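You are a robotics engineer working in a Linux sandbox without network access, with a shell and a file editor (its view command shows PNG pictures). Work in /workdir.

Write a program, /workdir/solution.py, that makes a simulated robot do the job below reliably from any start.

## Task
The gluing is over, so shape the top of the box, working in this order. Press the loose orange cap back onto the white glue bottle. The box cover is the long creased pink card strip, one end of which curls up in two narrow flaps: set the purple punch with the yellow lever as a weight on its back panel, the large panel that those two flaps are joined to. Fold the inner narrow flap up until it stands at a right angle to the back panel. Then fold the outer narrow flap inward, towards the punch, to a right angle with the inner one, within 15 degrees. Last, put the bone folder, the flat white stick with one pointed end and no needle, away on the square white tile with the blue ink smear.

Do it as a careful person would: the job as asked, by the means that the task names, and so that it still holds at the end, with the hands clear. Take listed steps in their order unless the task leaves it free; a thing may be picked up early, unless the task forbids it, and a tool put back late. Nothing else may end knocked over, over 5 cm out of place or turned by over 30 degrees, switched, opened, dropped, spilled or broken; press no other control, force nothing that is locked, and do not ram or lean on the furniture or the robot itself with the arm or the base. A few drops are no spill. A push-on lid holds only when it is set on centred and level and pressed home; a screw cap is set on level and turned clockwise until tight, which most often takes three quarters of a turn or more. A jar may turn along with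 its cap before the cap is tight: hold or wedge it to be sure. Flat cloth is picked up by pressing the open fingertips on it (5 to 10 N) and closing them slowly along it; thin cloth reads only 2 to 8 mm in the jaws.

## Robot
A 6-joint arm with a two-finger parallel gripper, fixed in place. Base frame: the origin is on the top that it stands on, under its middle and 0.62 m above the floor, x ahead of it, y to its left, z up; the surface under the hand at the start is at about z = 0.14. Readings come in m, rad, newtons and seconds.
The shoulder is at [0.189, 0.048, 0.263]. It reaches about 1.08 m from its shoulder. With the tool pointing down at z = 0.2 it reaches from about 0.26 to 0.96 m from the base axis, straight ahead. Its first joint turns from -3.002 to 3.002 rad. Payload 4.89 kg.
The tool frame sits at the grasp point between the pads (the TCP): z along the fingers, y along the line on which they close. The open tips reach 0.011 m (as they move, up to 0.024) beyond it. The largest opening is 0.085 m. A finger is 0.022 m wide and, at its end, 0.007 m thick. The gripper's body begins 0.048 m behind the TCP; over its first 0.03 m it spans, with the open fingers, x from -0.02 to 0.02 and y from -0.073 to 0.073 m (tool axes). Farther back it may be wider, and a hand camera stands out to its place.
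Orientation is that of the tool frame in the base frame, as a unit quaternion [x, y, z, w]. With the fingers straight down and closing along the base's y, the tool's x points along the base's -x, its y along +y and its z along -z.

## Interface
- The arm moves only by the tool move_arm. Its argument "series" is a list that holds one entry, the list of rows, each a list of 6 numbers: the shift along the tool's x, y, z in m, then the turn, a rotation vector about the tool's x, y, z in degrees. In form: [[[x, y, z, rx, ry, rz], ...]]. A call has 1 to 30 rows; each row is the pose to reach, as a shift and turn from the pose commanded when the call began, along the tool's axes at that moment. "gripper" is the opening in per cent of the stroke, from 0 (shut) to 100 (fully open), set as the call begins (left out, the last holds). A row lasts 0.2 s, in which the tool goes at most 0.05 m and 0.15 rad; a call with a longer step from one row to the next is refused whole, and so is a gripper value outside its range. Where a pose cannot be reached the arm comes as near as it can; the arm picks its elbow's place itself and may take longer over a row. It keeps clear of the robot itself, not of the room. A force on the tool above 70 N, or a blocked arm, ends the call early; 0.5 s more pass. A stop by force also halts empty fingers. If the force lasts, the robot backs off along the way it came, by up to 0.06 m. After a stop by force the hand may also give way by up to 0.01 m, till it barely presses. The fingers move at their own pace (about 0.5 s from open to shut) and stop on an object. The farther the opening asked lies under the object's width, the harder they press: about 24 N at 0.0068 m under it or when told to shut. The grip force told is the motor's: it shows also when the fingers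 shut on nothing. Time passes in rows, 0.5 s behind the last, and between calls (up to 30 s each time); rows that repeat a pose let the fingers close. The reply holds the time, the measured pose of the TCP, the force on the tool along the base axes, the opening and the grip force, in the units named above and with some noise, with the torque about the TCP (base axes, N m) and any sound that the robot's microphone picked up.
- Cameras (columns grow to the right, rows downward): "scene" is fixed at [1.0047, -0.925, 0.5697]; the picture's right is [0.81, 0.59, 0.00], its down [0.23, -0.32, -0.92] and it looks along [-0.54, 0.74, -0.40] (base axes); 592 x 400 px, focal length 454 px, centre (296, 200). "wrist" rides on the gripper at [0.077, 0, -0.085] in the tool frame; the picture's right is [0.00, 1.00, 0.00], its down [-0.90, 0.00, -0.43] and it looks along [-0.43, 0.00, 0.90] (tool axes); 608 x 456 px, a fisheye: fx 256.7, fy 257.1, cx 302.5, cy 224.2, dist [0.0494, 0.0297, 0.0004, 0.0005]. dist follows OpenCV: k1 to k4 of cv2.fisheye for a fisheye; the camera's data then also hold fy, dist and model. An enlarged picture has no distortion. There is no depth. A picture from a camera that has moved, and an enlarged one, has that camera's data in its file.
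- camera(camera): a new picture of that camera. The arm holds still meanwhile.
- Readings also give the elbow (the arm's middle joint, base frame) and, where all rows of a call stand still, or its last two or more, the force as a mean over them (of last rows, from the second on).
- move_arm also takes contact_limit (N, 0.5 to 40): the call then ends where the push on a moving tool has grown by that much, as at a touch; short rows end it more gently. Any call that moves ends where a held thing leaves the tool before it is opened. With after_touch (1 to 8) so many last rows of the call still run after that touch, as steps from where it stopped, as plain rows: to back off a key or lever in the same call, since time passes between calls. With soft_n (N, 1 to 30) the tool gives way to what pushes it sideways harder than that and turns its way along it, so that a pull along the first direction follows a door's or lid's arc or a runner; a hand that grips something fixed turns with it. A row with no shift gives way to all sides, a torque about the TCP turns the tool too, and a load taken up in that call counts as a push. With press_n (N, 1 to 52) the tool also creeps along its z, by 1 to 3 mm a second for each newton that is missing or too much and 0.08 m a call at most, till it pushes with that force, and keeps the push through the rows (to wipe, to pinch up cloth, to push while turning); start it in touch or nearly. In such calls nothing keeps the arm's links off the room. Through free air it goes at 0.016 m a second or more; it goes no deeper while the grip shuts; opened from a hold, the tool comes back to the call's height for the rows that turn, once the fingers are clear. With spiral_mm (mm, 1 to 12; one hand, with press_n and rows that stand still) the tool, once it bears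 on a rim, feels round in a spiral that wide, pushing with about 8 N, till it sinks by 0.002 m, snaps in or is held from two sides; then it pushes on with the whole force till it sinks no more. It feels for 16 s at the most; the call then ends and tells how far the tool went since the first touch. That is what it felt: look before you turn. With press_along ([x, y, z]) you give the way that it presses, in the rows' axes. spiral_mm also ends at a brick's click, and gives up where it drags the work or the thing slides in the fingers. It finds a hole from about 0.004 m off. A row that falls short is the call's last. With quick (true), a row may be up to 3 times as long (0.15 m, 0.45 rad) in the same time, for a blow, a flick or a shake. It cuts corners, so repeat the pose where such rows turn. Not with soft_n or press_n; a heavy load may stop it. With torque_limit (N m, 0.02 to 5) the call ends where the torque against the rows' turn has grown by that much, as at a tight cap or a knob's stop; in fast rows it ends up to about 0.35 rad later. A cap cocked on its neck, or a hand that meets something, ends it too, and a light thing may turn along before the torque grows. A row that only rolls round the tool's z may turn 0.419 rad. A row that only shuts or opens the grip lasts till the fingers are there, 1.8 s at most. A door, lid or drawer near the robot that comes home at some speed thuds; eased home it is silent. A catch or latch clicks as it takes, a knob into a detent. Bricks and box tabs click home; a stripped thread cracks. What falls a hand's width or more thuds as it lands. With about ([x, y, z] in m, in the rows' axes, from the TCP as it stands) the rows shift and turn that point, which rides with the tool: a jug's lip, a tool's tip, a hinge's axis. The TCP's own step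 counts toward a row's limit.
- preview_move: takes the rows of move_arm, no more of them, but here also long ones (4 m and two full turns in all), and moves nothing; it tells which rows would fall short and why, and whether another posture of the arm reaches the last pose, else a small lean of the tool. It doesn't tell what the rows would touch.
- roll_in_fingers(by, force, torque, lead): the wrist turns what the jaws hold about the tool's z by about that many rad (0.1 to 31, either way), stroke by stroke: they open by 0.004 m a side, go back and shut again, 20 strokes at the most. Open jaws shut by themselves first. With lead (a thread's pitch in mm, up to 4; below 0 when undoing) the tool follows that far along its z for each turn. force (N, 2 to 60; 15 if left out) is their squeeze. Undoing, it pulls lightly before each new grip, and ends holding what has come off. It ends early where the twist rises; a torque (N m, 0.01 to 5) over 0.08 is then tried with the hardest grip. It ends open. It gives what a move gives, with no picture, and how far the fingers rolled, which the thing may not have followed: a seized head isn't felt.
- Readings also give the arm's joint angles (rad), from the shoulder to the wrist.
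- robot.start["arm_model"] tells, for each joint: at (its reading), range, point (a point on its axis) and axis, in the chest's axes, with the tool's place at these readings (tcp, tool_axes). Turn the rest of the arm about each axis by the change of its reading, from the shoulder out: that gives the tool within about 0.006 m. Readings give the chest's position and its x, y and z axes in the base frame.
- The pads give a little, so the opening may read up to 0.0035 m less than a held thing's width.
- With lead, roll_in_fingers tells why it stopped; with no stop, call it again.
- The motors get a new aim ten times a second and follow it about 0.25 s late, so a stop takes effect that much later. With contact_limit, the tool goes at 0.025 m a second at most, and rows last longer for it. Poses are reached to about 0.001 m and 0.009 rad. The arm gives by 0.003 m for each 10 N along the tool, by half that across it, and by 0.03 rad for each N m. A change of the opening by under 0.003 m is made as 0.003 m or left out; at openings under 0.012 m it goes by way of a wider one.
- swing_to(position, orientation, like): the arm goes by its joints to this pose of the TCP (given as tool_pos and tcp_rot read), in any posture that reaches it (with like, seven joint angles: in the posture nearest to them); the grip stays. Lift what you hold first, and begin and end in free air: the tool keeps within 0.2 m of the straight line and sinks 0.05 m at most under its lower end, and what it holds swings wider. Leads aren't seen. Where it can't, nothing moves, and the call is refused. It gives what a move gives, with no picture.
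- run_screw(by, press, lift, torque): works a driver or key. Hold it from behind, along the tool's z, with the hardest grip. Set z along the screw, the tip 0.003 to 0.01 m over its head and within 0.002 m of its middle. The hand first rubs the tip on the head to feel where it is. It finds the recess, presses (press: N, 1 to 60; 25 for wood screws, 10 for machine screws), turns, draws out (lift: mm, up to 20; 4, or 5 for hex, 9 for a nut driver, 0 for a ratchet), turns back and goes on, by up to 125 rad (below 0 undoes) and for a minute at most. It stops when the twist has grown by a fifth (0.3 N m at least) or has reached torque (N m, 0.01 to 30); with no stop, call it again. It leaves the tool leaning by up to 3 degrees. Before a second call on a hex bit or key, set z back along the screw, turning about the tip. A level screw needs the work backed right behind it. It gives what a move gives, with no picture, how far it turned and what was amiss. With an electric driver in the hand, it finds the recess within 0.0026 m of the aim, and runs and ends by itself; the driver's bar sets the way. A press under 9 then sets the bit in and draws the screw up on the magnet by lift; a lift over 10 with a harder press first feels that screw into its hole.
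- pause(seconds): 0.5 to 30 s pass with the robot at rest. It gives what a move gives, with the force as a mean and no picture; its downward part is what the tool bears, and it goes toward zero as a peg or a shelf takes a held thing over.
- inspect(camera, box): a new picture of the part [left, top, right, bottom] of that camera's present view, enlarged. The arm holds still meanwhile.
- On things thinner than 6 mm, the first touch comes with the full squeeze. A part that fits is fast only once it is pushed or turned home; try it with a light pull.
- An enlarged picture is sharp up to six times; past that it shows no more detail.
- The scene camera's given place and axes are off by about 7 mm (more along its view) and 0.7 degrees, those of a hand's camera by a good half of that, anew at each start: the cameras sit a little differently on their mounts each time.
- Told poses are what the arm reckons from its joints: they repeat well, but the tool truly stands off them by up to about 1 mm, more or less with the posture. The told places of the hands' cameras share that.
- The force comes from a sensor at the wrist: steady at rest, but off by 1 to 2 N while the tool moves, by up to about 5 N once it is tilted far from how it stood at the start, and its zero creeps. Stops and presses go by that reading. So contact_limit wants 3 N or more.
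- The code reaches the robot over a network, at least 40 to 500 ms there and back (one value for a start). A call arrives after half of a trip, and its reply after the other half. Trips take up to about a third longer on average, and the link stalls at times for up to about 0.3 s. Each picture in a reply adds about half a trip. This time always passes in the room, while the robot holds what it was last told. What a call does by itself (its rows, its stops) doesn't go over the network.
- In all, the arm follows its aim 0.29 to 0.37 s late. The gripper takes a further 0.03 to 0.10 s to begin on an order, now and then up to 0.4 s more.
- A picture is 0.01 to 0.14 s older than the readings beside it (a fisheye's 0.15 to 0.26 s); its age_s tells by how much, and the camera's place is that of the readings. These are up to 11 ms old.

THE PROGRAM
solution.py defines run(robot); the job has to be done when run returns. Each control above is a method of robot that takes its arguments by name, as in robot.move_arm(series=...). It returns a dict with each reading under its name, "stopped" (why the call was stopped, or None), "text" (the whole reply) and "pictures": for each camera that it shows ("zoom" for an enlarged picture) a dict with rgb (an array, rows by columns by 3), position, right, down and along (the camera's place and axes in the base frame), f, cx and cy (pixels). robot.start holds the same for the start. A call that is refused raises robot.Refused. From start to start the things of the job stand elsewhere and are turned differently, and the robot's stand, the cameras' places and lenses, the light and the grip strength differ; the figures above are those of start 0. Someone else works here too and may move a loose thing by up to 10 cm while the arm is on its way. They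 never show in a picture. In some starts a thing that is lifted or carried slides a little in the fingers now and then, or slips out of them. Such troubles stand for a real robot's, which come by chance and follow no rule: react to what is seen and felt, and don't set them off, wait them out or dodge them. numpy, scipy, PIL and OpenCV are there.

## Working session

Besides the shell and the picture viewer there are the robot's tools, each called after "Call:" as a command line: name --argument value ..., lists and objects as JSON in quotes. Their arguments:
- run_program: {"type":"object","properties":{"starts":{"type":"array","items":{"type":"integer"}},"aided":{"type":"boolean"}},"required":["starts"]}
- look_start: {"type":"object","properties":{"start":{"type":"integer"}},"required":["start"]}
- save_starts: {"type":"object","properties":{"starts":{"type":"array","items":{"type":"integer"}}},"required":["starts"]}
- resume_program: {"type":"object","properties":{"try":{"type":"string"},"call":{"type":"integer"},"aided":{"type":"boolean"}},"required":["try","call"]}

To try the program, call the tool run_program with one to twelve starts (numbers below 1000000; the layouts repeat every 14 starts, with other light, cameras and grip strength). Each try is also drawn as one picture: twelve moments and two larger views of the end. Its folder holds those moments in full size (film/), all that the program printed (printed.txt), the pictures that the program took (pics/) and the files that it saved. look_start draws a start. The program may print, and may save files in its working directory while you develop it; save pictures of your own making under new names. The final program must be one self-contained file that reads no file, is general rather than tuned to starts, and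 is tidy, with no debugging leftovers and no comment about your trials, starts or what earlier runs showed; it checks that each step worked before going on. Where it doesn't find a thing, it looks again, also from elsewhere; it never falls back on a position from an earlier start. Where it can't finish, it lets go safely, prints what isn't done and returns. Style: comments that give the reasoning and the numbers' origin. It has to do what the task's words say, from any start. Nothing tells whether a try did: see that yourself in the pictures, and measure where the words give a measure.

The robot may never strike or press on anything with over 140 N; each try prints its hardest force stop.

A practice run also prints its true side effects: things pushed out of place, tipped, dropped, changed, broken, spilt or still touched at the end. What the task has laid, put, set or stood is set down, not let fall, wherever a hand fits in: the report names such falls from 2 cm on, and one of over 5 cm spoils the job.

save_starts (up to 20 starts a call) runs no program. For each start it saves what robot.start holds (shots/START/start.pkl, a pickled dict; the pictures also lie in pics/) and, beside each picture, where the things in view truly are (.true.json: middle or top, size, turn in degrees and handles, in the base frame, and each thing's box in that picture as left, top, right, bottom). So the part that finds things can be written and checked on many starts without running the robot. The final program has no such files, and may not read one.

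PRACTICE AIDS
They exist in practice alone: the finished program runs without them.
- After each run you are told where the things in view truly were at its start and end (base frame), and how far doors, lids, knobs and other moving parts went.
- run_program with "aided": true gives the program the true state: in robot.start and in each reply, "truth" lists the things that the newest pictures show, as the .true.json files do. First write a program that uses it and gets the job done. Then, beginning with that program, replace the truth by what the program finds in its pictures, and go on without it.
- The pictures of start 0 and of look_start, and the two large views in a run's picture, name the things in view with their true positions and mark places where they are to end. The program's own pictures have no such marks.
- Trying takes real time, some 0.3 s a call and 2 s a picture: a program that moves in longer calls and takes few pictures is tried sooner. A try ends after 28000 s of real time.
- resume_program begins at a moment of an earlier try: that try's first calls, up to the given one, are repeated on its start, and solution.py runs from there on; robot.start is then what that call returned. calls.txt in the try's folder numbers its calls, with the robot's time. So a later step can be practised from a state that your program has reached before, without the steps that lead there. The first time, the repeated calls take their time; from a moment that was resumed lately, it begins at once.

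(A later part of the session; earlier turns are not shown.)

View /workdir/dev/b.png

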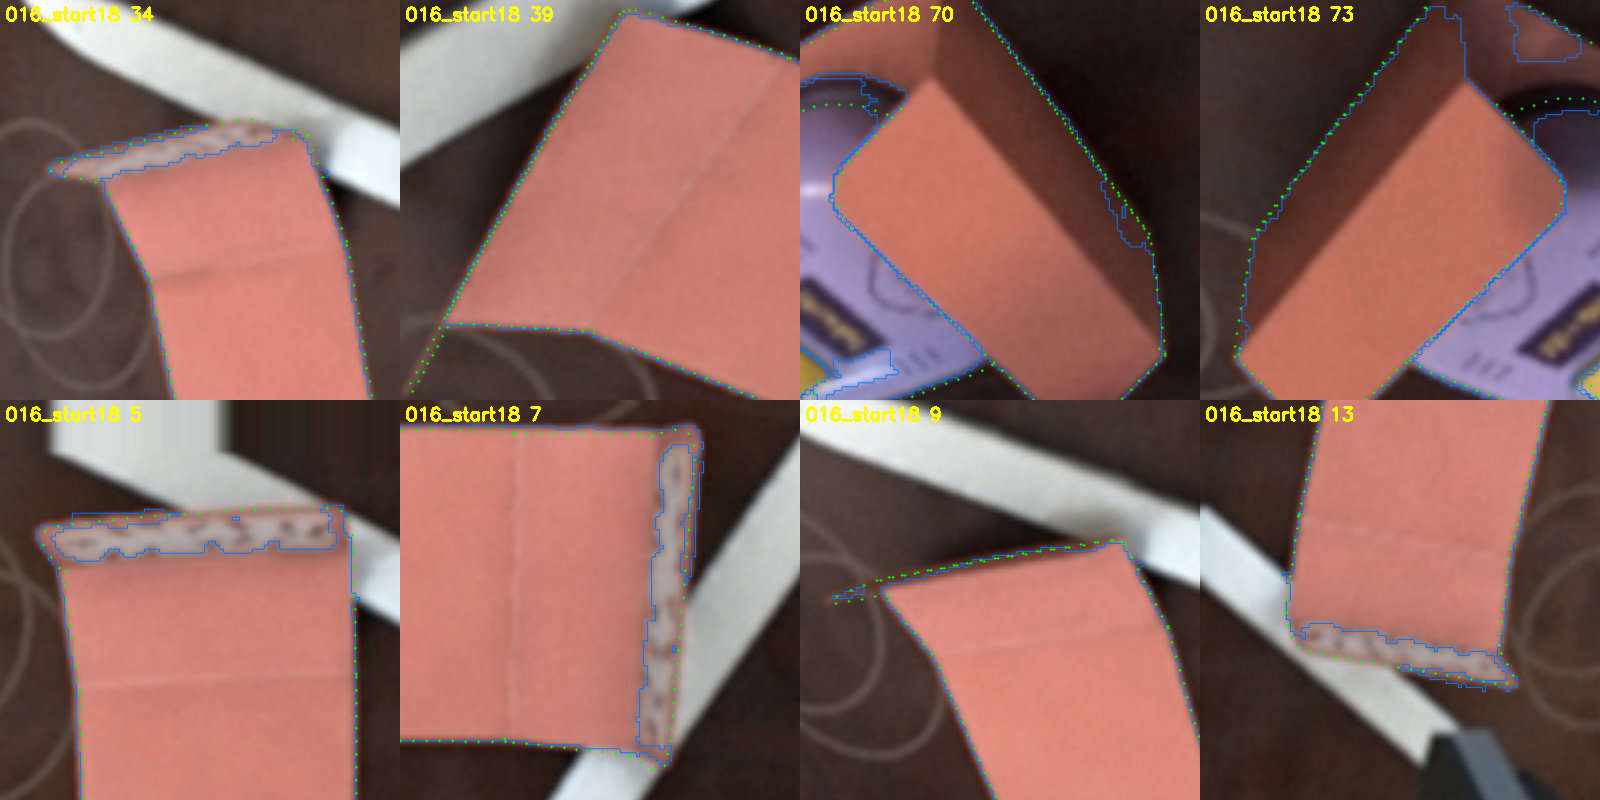

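View /workdir/dev/a.png

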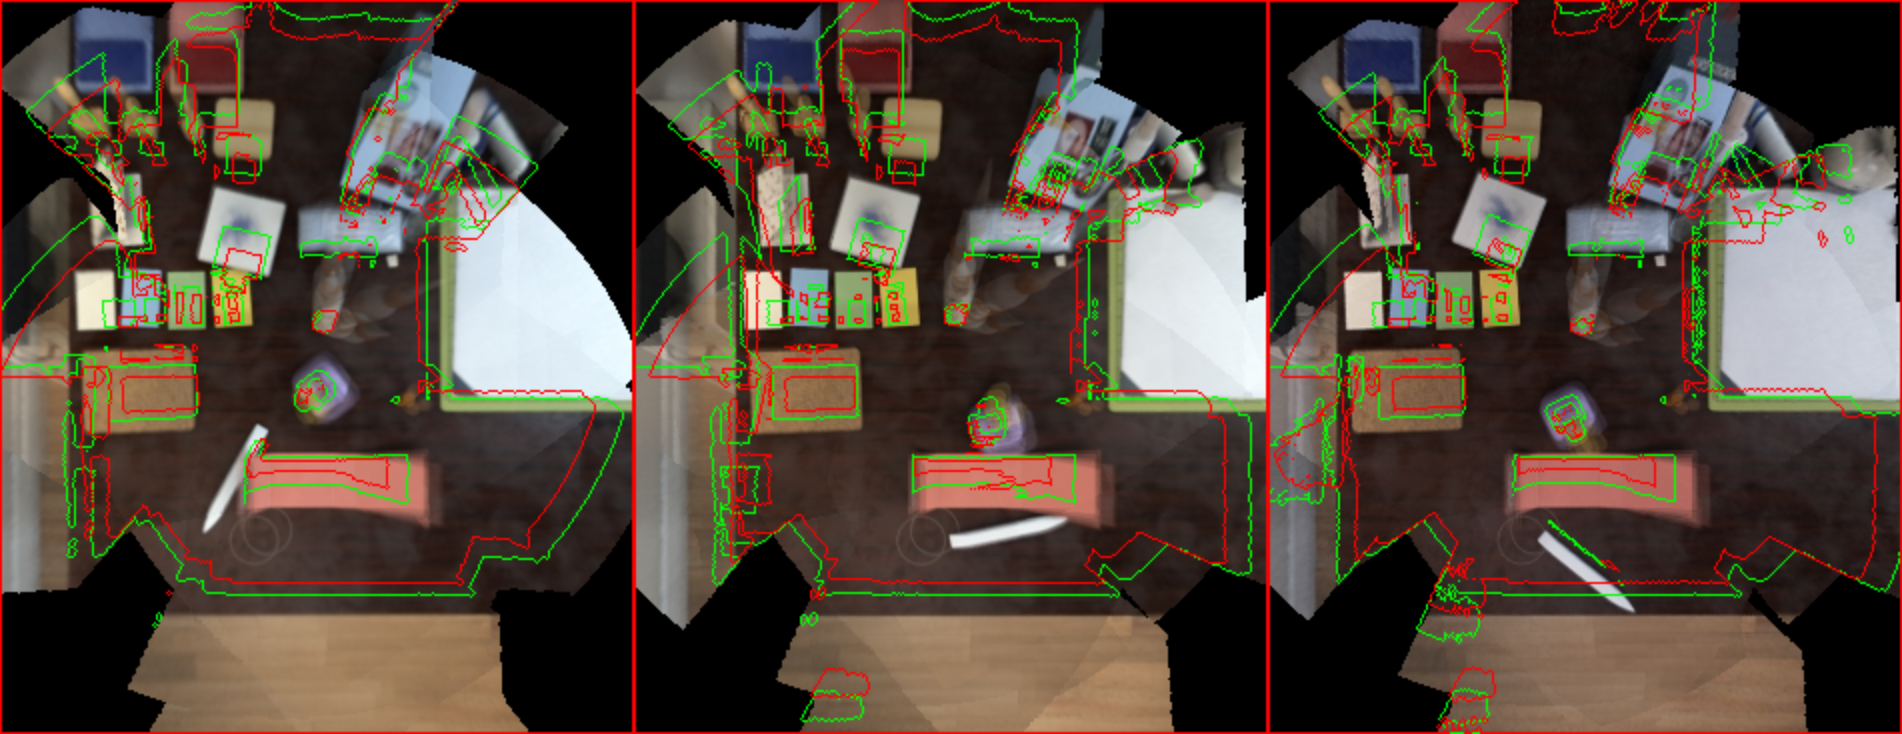

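```bash
cd /workdir && wc -l src/*.py && cat src/0_head.py src/1_shapes.py src/2_vision.py
```

```text
   62 src/0_head.py
  200 src/1_shapes.py
  312 src/2_vision.py
  200 src/3_arm.py
  268 src/4_bench.py
  417 src/5_job.py
 1459 total
"""Cap the glue, weight the box cover, fold its two flaps, put the bone folder away.

Everything is located with the wrist camera.  Its mount is first calibrated on the texture of what
lies on the table; then the known shape of each thing is fitted to the colour outlines in the
pictures.  Each step looks again just before it acts, checks its result, and is repeated if need be.

Units are metres, newtons and degrees; places are in the base frame.
"""
import copy
import itertools
import re
from dataclasses import dataclass, field, replace
from functools import cached_property, lru_cache

import cv2
import numpy as np
from scipy import ndimage
from scipy.optimize import least_squares
from scipy.spatial import ConvexHull
from scipy.spatial.transform import Rotation

X, Y, Z = np.eye(3)


class Setback(Exception):
    """An attempt went wrong in a way that a fresh look and another attempt may mend."""


def unit(v):
    return v / np.linalg.norm(v, axis=-1, keepdims=True)


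def turn(axis, degrees):
    return Rotation.from_rotvec(np.radians(degrees) * axis).as_matrix()


def heading(v):
    return float(np.degrees(np.arctan2(v[1], v[0])))


def wrap(degrees):
    return (degrees + 180) % 360 - 180


def apart(one, other):
    """The level distance between the places of two things or poses."""
    return float(np.linalg.norm((one.place - other.place)[:2]))


class Frame:
    """Anything with a `place` and `axes` (columns: its own x, y and z)."""

    def world(self, points):
        return np.asarray(points) @ self.axes.T + self.place

    def local(self, points):
        return (np.asarray(points) - self.place) @ self.axes

    def shifted(self, by):
        return replace(self, place=self.place + by)


# ------------------------------------------------------------------------------------------------
# Shapes.  Sizes were measured in rectified close-up pictures.  A thing's origin is the middle of
# its underside, and it is made of convex parts.
# ------------------------------------------------------------------------------------------------
CAP_HEIGHT, CAP_WIDTH = 0.030, 0.017
BOTTLE_HEIGHT = 0.132                  # to the nozzle's tip
CAP_SEAT = 0.107                       # rim of the pressed-on cap above the bottle's foot
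PUNCH_LENGTH, PUNCH_WIDTH = 0.064, 0.069
FOLDER_LENGTH, FOLDER_WIDTH, FOLDER_HEIGHT = 0.177, 0.020, 0.007
TILE_SIDE, TILE_HEIGHT = 0.108, 0.007
CARD_WIDTH, PANEL = 0.080, 0.092       # the back panel and the front panel are equally long
INNER_FLAP, OUTER_FLAP = 0.0343, 0.025 # the strip between the two panels is like the inner flap
CARD_THICKNESS = 0.001
HINGE = np.array([-PANEL / 2, 0, CARD_THICKNESS / 2])   # middle of the inner flap's crease
FULL_OPENING = 0.085
FINGER_HALF = 0.011                    # half a finger's width


class Part:
    """A convex body, given by its corners.  Its colour is None where it is too dark to be seen."""

    def __init__(self, colour, corners):
        self.colour, self.corners = colour, np.asarray(corners, float)
        self.middle = self.corners.mean(axis=0)
        self.radius = np.linalg.norm(self.corners - self.middle, axis=1).max()

    def placed(self, frame):
        return Part(self.colour, frame.world(self.corners))

    @cached_property
    def faces(self):
        planes = np.unique(ConvexHull(self.corners).equations.round(6), axis=0)
        return planes[:, :3], planes[:, 3]

    def heights(self, points):
        """How far each point lies above each face: below zero for all faces if it is inside."""
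        normals, offsets = self.faces
        return points @ normals.T + offsets

    def gap(self, points, most):
        """A lower bound, up to `most`, of the distance from the nearest of the points."""
        near = points[np.sum((points - self.middle) ** 2, axis=1) < (self.radius + most) ** 2]
        return self.heights(near).max(axis=1).min(initial=most)

    def entry_depths(self, eye, rays):
        """How far along each ray from the eye it enters the part; infinite where it misses."""
        sight = self.middle - eye
        if np.max(rays @ sight) ** 2 < sight @ sight - self.radius ** 2:
            return np.full(len(rays), np.inf)
        slopes = rays @ self.faces[0].T + 1e-12
        depths = -self.heights(eye) / slopes
        enter = np.where(slopes < 0, depths, 0).max(axis=1)
        return np.where(enter < np.where(slopes > 0, depths, np.inf).min(axis=1), enter, np.inf)

    @cached_property
    def surface(self):
        """Points all over the part, about 4 mm apart."""
        ticks = [np.arange(axis.min(), axis.max() + 0.004, 0.004) for axis in self.corners.T]
        grid = np.stack(np.meshgrid(*ticks), axis=-1).reshape(-1, 3)
        heights = self.heights(grid)
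        height = heights.max(axis=1, keepdims=True)
        return (grid - height * self.faces[0][heights.argmax(axis=1)])[np.abs(height[:, 0]) < 0.0025]


def lathe(*rings):
    """Corners of a round body from its (radius, height) rings."""
    angles = np.linspace(0, 2 * np.pi, 24, endpoint=False)
    return np.array([(r * np.cos(a), r * np.sin(a), z) for r, z in rings for a in angles])


def slab(length, width, radius, z):
    """Corners of a level rectangle with rounded corners."""
    return np.array([(sx * (length / 2 - radius + radius * np.cos(a)),
                      sy * (width / 2 - radius + radius * np.sin(a)), z)
                     for sx in (-1, 1) for sy in (-1, 1) for a in np.linspace(0, np.pi / 2, 5)])


def flap_direction(angle):
    """Which way a flap points, in the card's axes, when it is raised by `angle` from flat."""
    return np.array([-np.cos(np.radians(angle)), 0, np.sin(np.radians(angle))])


def card_parts(inner, outer, bottom, front):
    """The strip runs along x, flaps at -x.  Each crease's angle is taken from its neighbour."""
    def panel(start, direction, *rungs):
        skin = CARD_THICKNESS / 2 * np.array([-direction[2], 0, direction[0]])
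        return Part('pink', [start + along * direction + side * half * Y + face * skin
                             for along, half in rungs for side in (-1, 1) for face in (-1, 1)])

    half, far = CARD_WIDTH / 2, HINGE + PANEL * X
    up, on = flap_direction(inner), flap_direction(180 - bottom)
    return [panel(HINGE, X, (0, half), (PANEL, half)),
            panel(far, on, (0, half), (INNER_FLAP, half)),
            panel(far + INNER_FLAP * on, flap_direction(180 - bottom - front),
                  (0, half), (PANEL, half)),
            panel(HINGE, up, (0, half), (INNER_FLAP, half)),
            panel(HINGE + INNER_FLAP * up, flap_direction(inner + outer), (0, half),
                  (OUTER_FLAP - 0.007, half), (OUTER_FLAP - 0.002, half - 0.002),
                  (OUTER_FLAP, half - 0.007))]


CAP_CORNERS = lathe((CAP_WIDTH / 2, 0), (CAP_WIDTH / 2, CAP_HEIGHT))
FOLDER_OUTLINE = [(x, side * half) for side in (-1, 1) for x, half in (
    (-0.0885, 0.0095), (0.04, 0.0102), (0.06, 0.009), (0.075, 0.0055), (0.0885, 0.001))]
BOTTLE_PARTS = [Part('label', lathe((0.0165, 0.001), (0.0175, 0.004), (0.0175, 0.082), (0.011, 0.094))),
                Part('orange', lathe((0.011, 0.094), (0.011, 0.106)))]
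CAPPED = 'capped bottle'
RIGID_PARTS = {
    'cap': [Part('orange', CAP_CORNERS)],
    'bottle': BOTTLE_PARTS + [Part('white', lathe((0.0062, 0.106), (0.0045, 0.120),
                                                  (0.001, BOTTLE_HEIGHT)))],
    CAPPED: BOTTLE_PARTS + [Part('orange', CAP_CORNERS + CAP_SEAT * Z)],
    # The lever rises towards +x.
    'punch': [Part('purple', np.vstack([
                  slab(PUNCH_LENGTH - 2 * inset, PUNCH_WIDTH - 2 * inset, 0.017 - inset, z)
                  for inset, z in ((0, 0.009), (0, 0.022), (0.0025, 0.028), (0.008, 0.0305))])),
              Part('yellow', np.vstack([
                  slab(0.031, 0.029, 0.008, z) @ turn(Y, -17).T + (0.0272, 0, 0.035)
                  for z in (-0.002, 0.002)])),
              Part(None, np.vstack([slab(PUNCH_LENGTH - 0.002, PUNCH_WIDTH - 0.002, 0.016, z)
                                    for z in (0, 0.009)]))],
    # The pointed end is at +x.  The lower half of the sides lies in shade.
    'folder': [Part(colour, [(x, y, z) for x, y in FOLDER_OUTLINE for z in heights])
               for colour, heights in (('white', (0.004, FOLDER_HEIGHT - 0.001)), (None, (0, 0.003)))],
    'tile': [Part('inked', np.vstack([slab(TILE_SIDE, TILE_SIDE, 0.002, z)
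                                      for z in (0.002, TILE_HEIGHT)]))],
}


@dataclass(frozen=True, eq=False)
class Thing(Frame):
    shape: str
    place: np.ndarray = field(default_factory=lambda: np.zeros(3))
    axes: np.ndarray = field(default_factory=lambda: np.eye(3))
    # The card's creases: inner flap, outer flap, and the two at the far end.  The default, a
    # loosely curled strip, is only where a fit begins.
    creases: np.ndarray = field(default_factory=lambda: np.array([25.0, 55.0, 5.0, 10.0]))

    @property
    def yaw(self):
        return heading(self.axes[:, 0])

    @property
    def tilt(self):
        return float(np.degrees(np.arccos(np.clip(self.axes[2, 2], -1, 1))))

    @cached_property
    def parts(self):
        own = card_parts(*self.creases) if self.shape == 'card' else RIGID_PARTS[self.shape]
        return [part.placed(self) for part in own]

    def changed(self, step):
        """The thing after a step as made by `freedom`."""
        spin = Rotation.from_rotvec(step[3:6], degrees=True).as_matrix()
        return Thing(self.shape, self.place + step[:3], spin @ self.axes, self.creases + step[6:])

    def seen_from(self, frame):
        return replace(self, place=frame.local(self.place), axes=frame.axes.T @ self.axes)

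    def riding(self, frame):
        """The thing, given in this frame's terms, in the base frame."""
        return replace(self, place=frame.world(self.place), axes=frame.axes @ self.axes)


def freedom(shifts=(), turns=(), creases=(0, 0, 0, 0)):
    """The ways in which a fit may change a thing, a row each, scaled to the change expected."""
    rows = [np.r_[s, np.zeros(7)] for s in shifts] + [np.r_[0, 0, 0, t, 0, 0, 0, 0] for t in turns]
    return np.array(rows + [np.r_[np.zeros(6), c] for c in np.diag(creases) if c.any()])


def tip_reach(opening):
    """How far the tips stand beyond the TCP: they swing on 57 mm links, from 11 to 24 mm."""
    return 0.024 - 0.057 + np.sqrt(0.057 ** 2 - (opening / 2 - 0.0063) ** 2)


@lru_cache(maxsize=None)
def hand_parts(opening):
    """The hand in the tool frame: the parts that its camera sees, and the rest."""
    def prism(x_range, outline):
        return Part(None, [(x, y, z) for y, z in outline for x in x_range])

    def block(x_range, half, z_range):
        return prism(x_range, itertools.product((-half, half), z_range))

    gap, tip = opening / 2, tip_reach(opening)
    seen = [block((-0.02, 0.02), 0.03, (-0.05, -0.08))]
    for s in (-1, 1):
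        seen.append(prism((-FINGER_HALF, FINGER_HALF),
                          [(s * gap, tip), (s * (gap + 0.007), tip), (s * (gap + 0.013), tip - 0.007),
                           (s * (gap + 0.013), tip - 0.04), (s * gap, tip - 0.04)]))
        seen.append(prism((-0.018, 0.018),
                          [(s * gap, tip - 0.04), (s * (gap + 0.031), tip - 0.042),
                           (s * (0.062 + 0.25 * gap), -0.06 - 0.4 * gap),
                           (s * (0.058 + 0.25 * gap), -0.072 - 0.5 * gap), (s * 0.005, -0.09)]))
    unseen = [Part(None, lathe((0.04, -0.1), (0.045, -0.24))[::2]),   # motor housing and flange
              block((-0.056, -0.033), 0.018, (-0.08, -0.122)),           # plug box
              block((0.04, 0.1), 0.02, (-0.083, -0.12))]                 # camera and bracket
    return seen, unseen


# ------------------------------------------------------------------------------------------------
# Seeing
# ------------------------------------------------------------------------------------------------
def colour_masks(rgb):
    """Which pixels show which colour.  The limits lie midway between the things' colours and the
    dark brown table (hue 12, saturation 0.3, value 0.2), with room for casts and shade."""
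    hue, sat, val = cv2.split(cv2.cvtColor(
        cv2.GaussianBlur(rgb.astype(np.float32) / 255, (0, 0), 0.6), cv2.COLOR_RGB2HSV))
    hue, chroma = (hue + 60) % 360 - 60, sat * val
    # Being nearly as bright as the brightest pixel nearby parts white things from glare round them.
    bright = val > np.maximum(0.33, 0.58 * ndimage.maximum_filter(val, 11))
    masks = {'orange': (hue > 18) & (hue < 39) & (sat > 0.36) & (chroma > 0.12),
             'yellow': (hue > 36) & (hue < 62) & (sat > 0.35) & (chroma > 0.16),
             'pink': (hue > -10) & (hue < 17) & (sat > 0.3) & (chroma > 0.15),
             'purple': ((hue > 243) | (hue < -35)) & (sat > 0.13) & (chroma > 0.035),
             'blue': (hue > 212) & (hue < 243) & (sat > 0.12) & (val > 0.25),
             'white': (sat < 0.25) & bright}
    masks['label'] = masks['white'] | masks['orange'] | (bright & (hue > 18) & (hue < 60))
    masks['inked'] = masks['white'] | masks['blue']
    # Print, highlights and the flowered patch are holes in a face, not outlines.
    for colour in ('pink', 'purple', 'yellow', 'label', 'inked'):
        masks[colour] = ndimage.binary_fill_holes(masks[colour])
    masks['bare'] = (chroma < 0.13) & (val < 0.42)
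    return masks


def true_to_edges(mask, rgb):
    """The mask with its outline moved to where the colour is halfway between that inside and that
    outside.  A fixed limit alone lets blur fatten bright faces and thin shaded ones."""
    image, disc = rgb.astype(np.float32), cv2.getStructuringElement(cv2.MORPH_ELLIPSE, (5, 5))
    core, grown = (change(mask.astype(np.float32), disc) for change in (cv2.erode, cv2.dilate))
    weights = [cv2.GaussianBlur(zone, (0, 0), 1.5) for zone in (core, 1 - grown)]
    inner, outer = (cv2.GaussianBlur(image * zone[..., None], (0, 0), 1.5) / (weight[..., None] + 1e-9)
                    for zone, weight in zip((core, 1 - grown), weights))
    nearer = np.sum((image - (inner + outer) / 2) * (inner - outer), axis=-1) > 0
    return np.where((grown > core) & (np.minimum(*weights) > 1e-3), nearer, mask)


WHITES = {'white', 'label', 'inked'}    # no edge shows between any two of these


def sample(image, pixels, outside=0.0):
    """The image's values at fractional (column, row) places."""
    return ndimage.map_coordinates(image, [pixels[..., 1], pixels[..., 0]], output=float, order=1,
                                   cval=outside)


class Picture:
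    """A picture of the wrist camera, with the hand as it stood and the camera's mount error.
    `clear` marks the pixels that are lit and not hidden by the hand."""

    def __init__(self, data, hand, opening, mount):
        self.data, self.rgb = data, data['rgb']
        self.hand, self.opening = hand, opening
        self.told_axes = np.column_stack([data['right'], data['down'], data['along']])
        self.masks = colour_masks(self.rgb)
        self.distances = {}
        self.set_mount(mount)

    def set_mount(self, mount):
        self.eye = self.data['position'] + self.told_axes @ mount[:3]
        self.axes = self.told_axes @ Rotation.from_rotvec(mount[3:]).as_matrix()
        rows, columns = np.indices(self.rgb.shape[:2])
        # The lens goes dark at 1.2 focal lengths from the middle.
        lit = np.hypot(columns - self.data['cx'], rows - self.data['cy']) < 1.13 * self.data['f']
        fingers = [part.placed(self.hand) for part in hand_parts(self.opening)[0]]
        self.clear = ndimage.binary_erosion(lit, iterations=2) & ~self.cover(fingers, grow=3)

    def past(self, held):
        """The same picture without the pixels of a thing in the hand."""
        other = copy.copy(self)
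        other.clear = self.clear & ~self.cover(held.riding(self.hand).parts, grow=8)
        return other

    def project(self, points):
        x, y, z = np.moveaxis((points - self.eye) @ self.axes, -1, 0)
        radius = np.hypot(x, y) + 1e-12
        angle = np.minimum(np.arctan2(radius, z), 1.5)
        scale = angle * np.polyval([*self.data['dist'][::-1], 1], angle ** 2) / radius
        return np.stack([self.data['cx'] + self.data['f'] * scale * x,
                         self.data['cy'] + self.data['fy'] * scale * y], axis=-1)

    def outline(self, corners):
        """Weights that blend a convex part's corners into points about 3 px apart on its outline."""
        rays = corners - self.eye
        ahead = unit(rays.mean(axis=0))
        across = np.linalg.svd(ahead[None])[2][1:].T
        flat = rays @ across / np.maximum(rays @ ahead, 1e-3)[:, None]
        ring = cv2.convexHull(flat.astype(np.float32), returnPoints=False).ravel()
        ring = np.append(ring, ring[0])
        length = np.r_[0, np.cumsum(np.linalg.norm(np.diff(unit(rays[ring]), axis=0), axis=1))]
        count = max(36, int(length[-1] * self.data['f'] / 3))
        at = np.interp(np.linspace(0, length[-1], count, endpoint=False), length, np.arange(len(ring)))
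        edge, weights = at.astype(int), np.zeros((count, len(corners)))
        weights[np.arange(count), ring[edge]] += 1 - at % 1
        weights[np.arange(count), ring[edge + 1]] += at % 1
        return weights

    def cover(self, parts, grow=0):
        """The pixels that these convex parts cover, grown by so many pixels."""
        mask = np.zeros(self.rgb.shape[:2], np.uint8)
        for part in parts:
            pixels = self.project(self.outline(part.corners) @ part.corners)
            cv2.fillPoly(mask, [np.round(pixels).astype(np.int32)], 1)
        return cv2.dilate(mask, np.ones((2 * grow + 1,) * 2, np.uint8)) > 0

    def distance(self, colour):
        """Each pixel's distance from the colour's outline: below zero inside the colour."""
        if colour not in self.distances:
            inside = true_to_edges(self.masks[colour], self.rgb).astype(np.uint8)
            depth, gap = (cv2.distanceTransform(m, cv2.DIST_L2, cv2.DIST_MASK_PRECISE)
                          for m in (inside, 1 - inside))
            self.distances[colour] = np.where(inside, 0.5 - depth, np.minimum(gap, 200) - 0.5)
        return self.distances[colour]


class Plan:
    """A grid over the half of the robot's reach in which the table stands."""
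    LOW, HIGH = np.array([0.2, -0.85]), np.array([1.15, 0.25])

    def __init__(self, cell):
        self.cell = cell
        axes = [np.arange(low, high, cell) for low, high in zip(self.LOW, self.HIGH)]
        self.xy = np.stack(np.meshgrid(*axes), axis=-1)
        self.shape = self.xy.shape[:2]

    def points(self, z):
        return np.dstack([self.xy, np.full(self.shape, z)])

    def cells(self, points):
        return (points[..., :2] - self.LOW) / self.cell

    def warp(self, picture, z, *images):
        """Images of a picture laid onto the level plane at z, and where that picture sees it."""
        points = self.points(z)
        pixels = picture.project(points).astype(np.float32)
        seen, *laid = (cv2.remap(image.astype(np.float32), pixels, None, cv2.INTER_LINEAR)
                       for image in (picture.clear, *images))
        # Beyond 63 degrees from the vertical, things smear too much.
        steep = np.linalg.norm(points - picture.eye, axis=-1) < 2.2 * (picture.eye[2] - z)
        return (seen > 0.99) & steep, *laid

    def share(self, pictures, colour, z):
        """For each cell at height z, the share of the pictures seeing it that show the colour;
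        a little less where only few see it."""
        views = [self.warp(picture, z, picture.masks[colour]) for picture in pictures]
        count = sum(seen.astype(np.float32) for seen, _ in views)
        return sum(seen * mask for seen, mask in views) / (count + 0.3)


def calibrate(pictures, table):
    """The camera's mount error (shift and turn in its own axes); None if too little is seen.

    The told mount is several millimetres off, too much for the nozzle and the flaps.  The true
    one makes the rays through the same speck of texture meet, from whichever side it is seen.
    """
    plan, sift, features = Plan(0.001), cv2.SIFT_create(contrastThreshold=0.02), []
    for picture in pictures:
        seen, grey = plan.warp(picture, table, cv2.cvtColor(picture.rgb, cv2.COLOR_RGB2GRAY))
        inner = cv2.erode(seen.astype(np.uint8), np.ones((21, 21), np.uint8))
        keys = [key for key in sift.detect(grey.astype(np.uint8), inner) if key.size < 14]
        keys, looks = sift.compute(grey.astype(np.uint8), keys)
        if len(keys) > 1:
            spots = np.array([[*(plan.LOW + plan.cell * np.array(key.pt)), table] for key in keys])
            features.append((picture, spots, unit(spots - picture.eye) @ picture.axes, looks))
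    pairs = []
    for (one, spots1, rays1, looks1), (two, spots2, rays2, looks2) in \
            itertools.combinations(features, 2):
        near = np.linalg.norm(spots1[:, None] - spots2, axis=-1) < 0.04
        for match in cv2.BFMatcher().knnMatch(looks1, looks2, 2, near.astype(np.uint8)):
            if len(match) == 2 and match[0].distance < min(220, 0.7 * match[1].distance):
                pairs.append([(one.data['position'], one.told_axes, rays1[match[0].queryIdx]),
                              (two.data['position'], two.told_axes, rays2[match[0].trainIdx])])
    if len(pairs) < 60:
        return None
    eyes, axes, rays = (np.array([[view[k] for view in pair] for pair in pairs]) for k in range(3))

    def misses(mount):
        eye = eyes + axes @ mount[:3]
        ray = np.einsum('nvij,nvj->nvi', axes, rays @ Rotation.from_rotvec(mount[3:]).as_matrix().T)
        gaps = np.sum((eye[:, 1] - eye[:, 0]) * unit(np.cross(ray[:, 0], ray[:, 1])), axis=1)
        # Scales: 0.5 mm of noise in a match; the stated mount errors of 4 mm and 0.4 degrees.
        return np.r_[gaps / 0.0005, mount[:3] / 0.004, mount[3:] / 0.007]

    mount = np.zeros(6)
    for tolerance in (5, 1):
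        mount = least_squares(misses, mount, loss='cauchy', f_scale=tolerance, x_scale=0.005).x
    return mount


@dataclass
class Sighting:
    thing: Thing
    score: float        # 0 to 1: how well colours and outline agree with the shape
    in_view: float      # the share of its outline that the best picture shows


def visible_outline(picture, parts, others):
    """For each coloured part, the weights of its outline points that the picture should show as an edge
    of its colour, and the share of all such edges that lies in view."""
    shown, total = {}, 0
    for index, part in enumerate(parts):
        if part.colour is None:
            continue
        weights = picture.outline(part.corners)
        points = weights @ part.corners
        depths, rays = np.linalg.norm(points - picture.eye, axis=1), unit(points - picture.eye)
        outward = unit(np.cross(rays, np.roll(rays, 1, axis=0) - np.roll(rays, -1, axis=0)))
        outward *= np.sign(np.sum(outward * (rays - rays.mean(axis=0))))
        beside = unit(rays + 2.5 / picture.data['f'] * outward)
        # What lies just outside the outline must be neither in front nor of a like colour.
        rest = [other for other in parts + others if other is not part]
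        hits = np.array([other.entry_depths(picture.eye, beside) for other in rest] + [depths + 1])
        alike = WHITES if part.colour in WHITES else {part.colour}
        first = hits.argmin(axis=0)
        edge = np.array([other.colour not in alike for other in rest] + [True])[first]
        edge &= hits.min(axis=0) > depths - 0.002
        total += np.sum(edge | (first >= len(parts) - 1))
        shown[index] = weights[edge & (sample(picture.clear, picture.project(points)) > 0.99)]
    return shown, sum(map(len, shown.values())) / max(total, 1)


def fit(thing, pictures, ways, neighbours=()):
    """Change the thing in the given ways until its outline lies on the colour edges.

    Gauss-Newton steps, with a tolerance (px) for stray points that narrows as the fit closes in.
    One more unknown, the swell, takes up how much blur fattens the masks.
    """
    others = [part for neighbour in neighbours for part in neighbour.parts]
    amounts, swell = np.zeros(len(ways)), 0.0

    def residuals(variants):
        """Outline errors of several variants of the thing, for the first variant's points."""
        errors, fills, views = [np.zeros((len(variants), 0))], [[0.0]], []
        for picture in pictures:
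            shown, share = visible_outline(picture, variants[0].parts, others)
            views.append(share)
            # From nearer than 0.2 m, the shape's own errors outgrow a pixel.
            scale = min(1.0, np.linalg.norm(thing.place - picture.eye) / 0.2)
            for index, weights in shown.items():
                part = variants[0].parts[index]
                if len(weights):
                    points = weights @ np.array([each.parts[index].corners for each in variants])
                    pixels = picture.project(points)
                    errors.append(scale * sample(picture.distance(part.colour), pixels))
                    inward = picture.project(0.8 * points[0] + 0.2 * part.middle)
                    fills.append(sample(picture.masks[part.colour], inward))
        return np.hstack(errors), np.concatenate(fills).mean(), max(views)

    for tolerance in (12, 8, 5, 3, 2, 1.5, 1, 1, 1):
        nudges = np.vstack([np.zeros(len(ways)), 0.02 * np.eye(len(ways))])
        errors = residuals([thing.changed((amounts + n) @ ways) for n in nudges])[0]
        slopes = np.column_stack([(errors[1:] - errors[0]).T / 0.02, np.ones(errors.shape[1])])
        # Neighbouring points err alike, so each counts a fifth against the prior.
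        weights = 0.2 / (1 + ((errors[0] + swell) / tolerance) ** 2) ** 2
        prior = np.r_[np.ones(len(ways)), 25 * tolerance ** 2]
        step = np.linalg.solve(slopes.T * weights @ slopes + np.diag(prior),
                               -slopes.T @ (weights * (errors[0] + swell))
                               - prior * np.r_[amounts, swell])
        amounts, swell = amounts + step[:-1], float(np.clip(swell + step[-1], -1, 1))
    fitted = thing.changed(amounts @ ways)
    errors, filled, in_view = residuals([fitted])
    on_edge = np.sum(np.abs(errors + swell) < 1.8) / max(errors.size, 30)
    return Sighting(fitted, float(on_edge * filled), in_view)


# What a search looks for: the heights at which a thing's first part shows, and the turns after
# which its footprint looks about the same (none for a round thing).
SEARCH = {'cap': ((0.015,), ()), 'bottle': ((0.03, 0.055, 0.08), ()), 'tile': ((0.007,), (0,)),
          'punch': ((0.022,), (0, 90, 180, 270)), 'card': ((0.005,), (0, 180)),
          'folder': ((0.004,), (0, 180))}


def guesses(name, model, pictures, table, within):
    """Rough poses of a thing like `model`, up to `within` from it: where its footprint best
    matches its colour, seen from above."""
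    heights, alike = SEARCH[name]
    plan, parts = Plan(0.003), Thing(model.shape, creases=model.creases).parts
    colour = parts[0].colour
    footprint = np.vstack([part.corners for part in parts if part.colour == colour])
    middle = (footprint.min(axis=0) + footprint.max(axis=0)) / 2 * X
    footprint = footprint - middle
    share = np.prod([plan.share(pictures, colour, table + height) for height in heights], axis=0)
    reach = int(np.abs(footprint[:, :2]).max() * 1.3 / plan.cell) + 6
    yaws, scores = range(0, 180, 6) if alike else [0], []
    for yaw in yaws:
        inside = np.zeros((2 * reach + 1,) * 2, np.uint8)
        corners = np.round((footprint @ turn(Z, yaw).T)[:, :2] / plan.cell + reach)
        cv2.fillConvexPoly(inside, cv2.convexHull(corners.astype(np.int32)), 1)
        rim = cv2.dilate(inside, np.ones((9, 9), np.uint8)) - cv2.dilate(inside, np.ones((3, 3)))
        scores.append(cv2.filter2D(share, -1, inside / inside.sum() - 0.7 * rim / rim.sum(),
                                   borderType=cv2.BORDER_CONSTANT))
    best, best_yaw = np.max(scores, axis=0), np.argmax(scores, axis=0)
    best[np.linalg.norm(plan.xy - model.place[:2], axis=-1) > within] = 0
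    if name == 'tile':      # the blue smear tells it from other white squares
        best *= cv2.blur(plan.share(pictures, 'blue', table + TILE_HEIGHT), (11, 11)) > 0.2
    least = max(0.15, 0.5 * best.max())
    for _ in range(4):
        cell = np.unravel_index(best.argmax(), best.shape)
        if best[cell] < least:
            return
        for extra in alike or (0,):
            axes = turn(Z, yaws[best_yaw[cell]] + extra)
            yield replace(model, place=np.r_[plan.xy[cell], table] - axes @ middle, axes=axes)
        best[np.linalg.norm(plan.xy - plan.xy[cell], axis=-1) < 0.03] = 0


def on_table(name, creases=(0, 0, 0, 0)):
    """The freedom of a thing that stands on the table."""
    return freedom([0.02 * X, 0.02 * Y], [15 * Z] if SEARCH[name][1] else [], creases)
```

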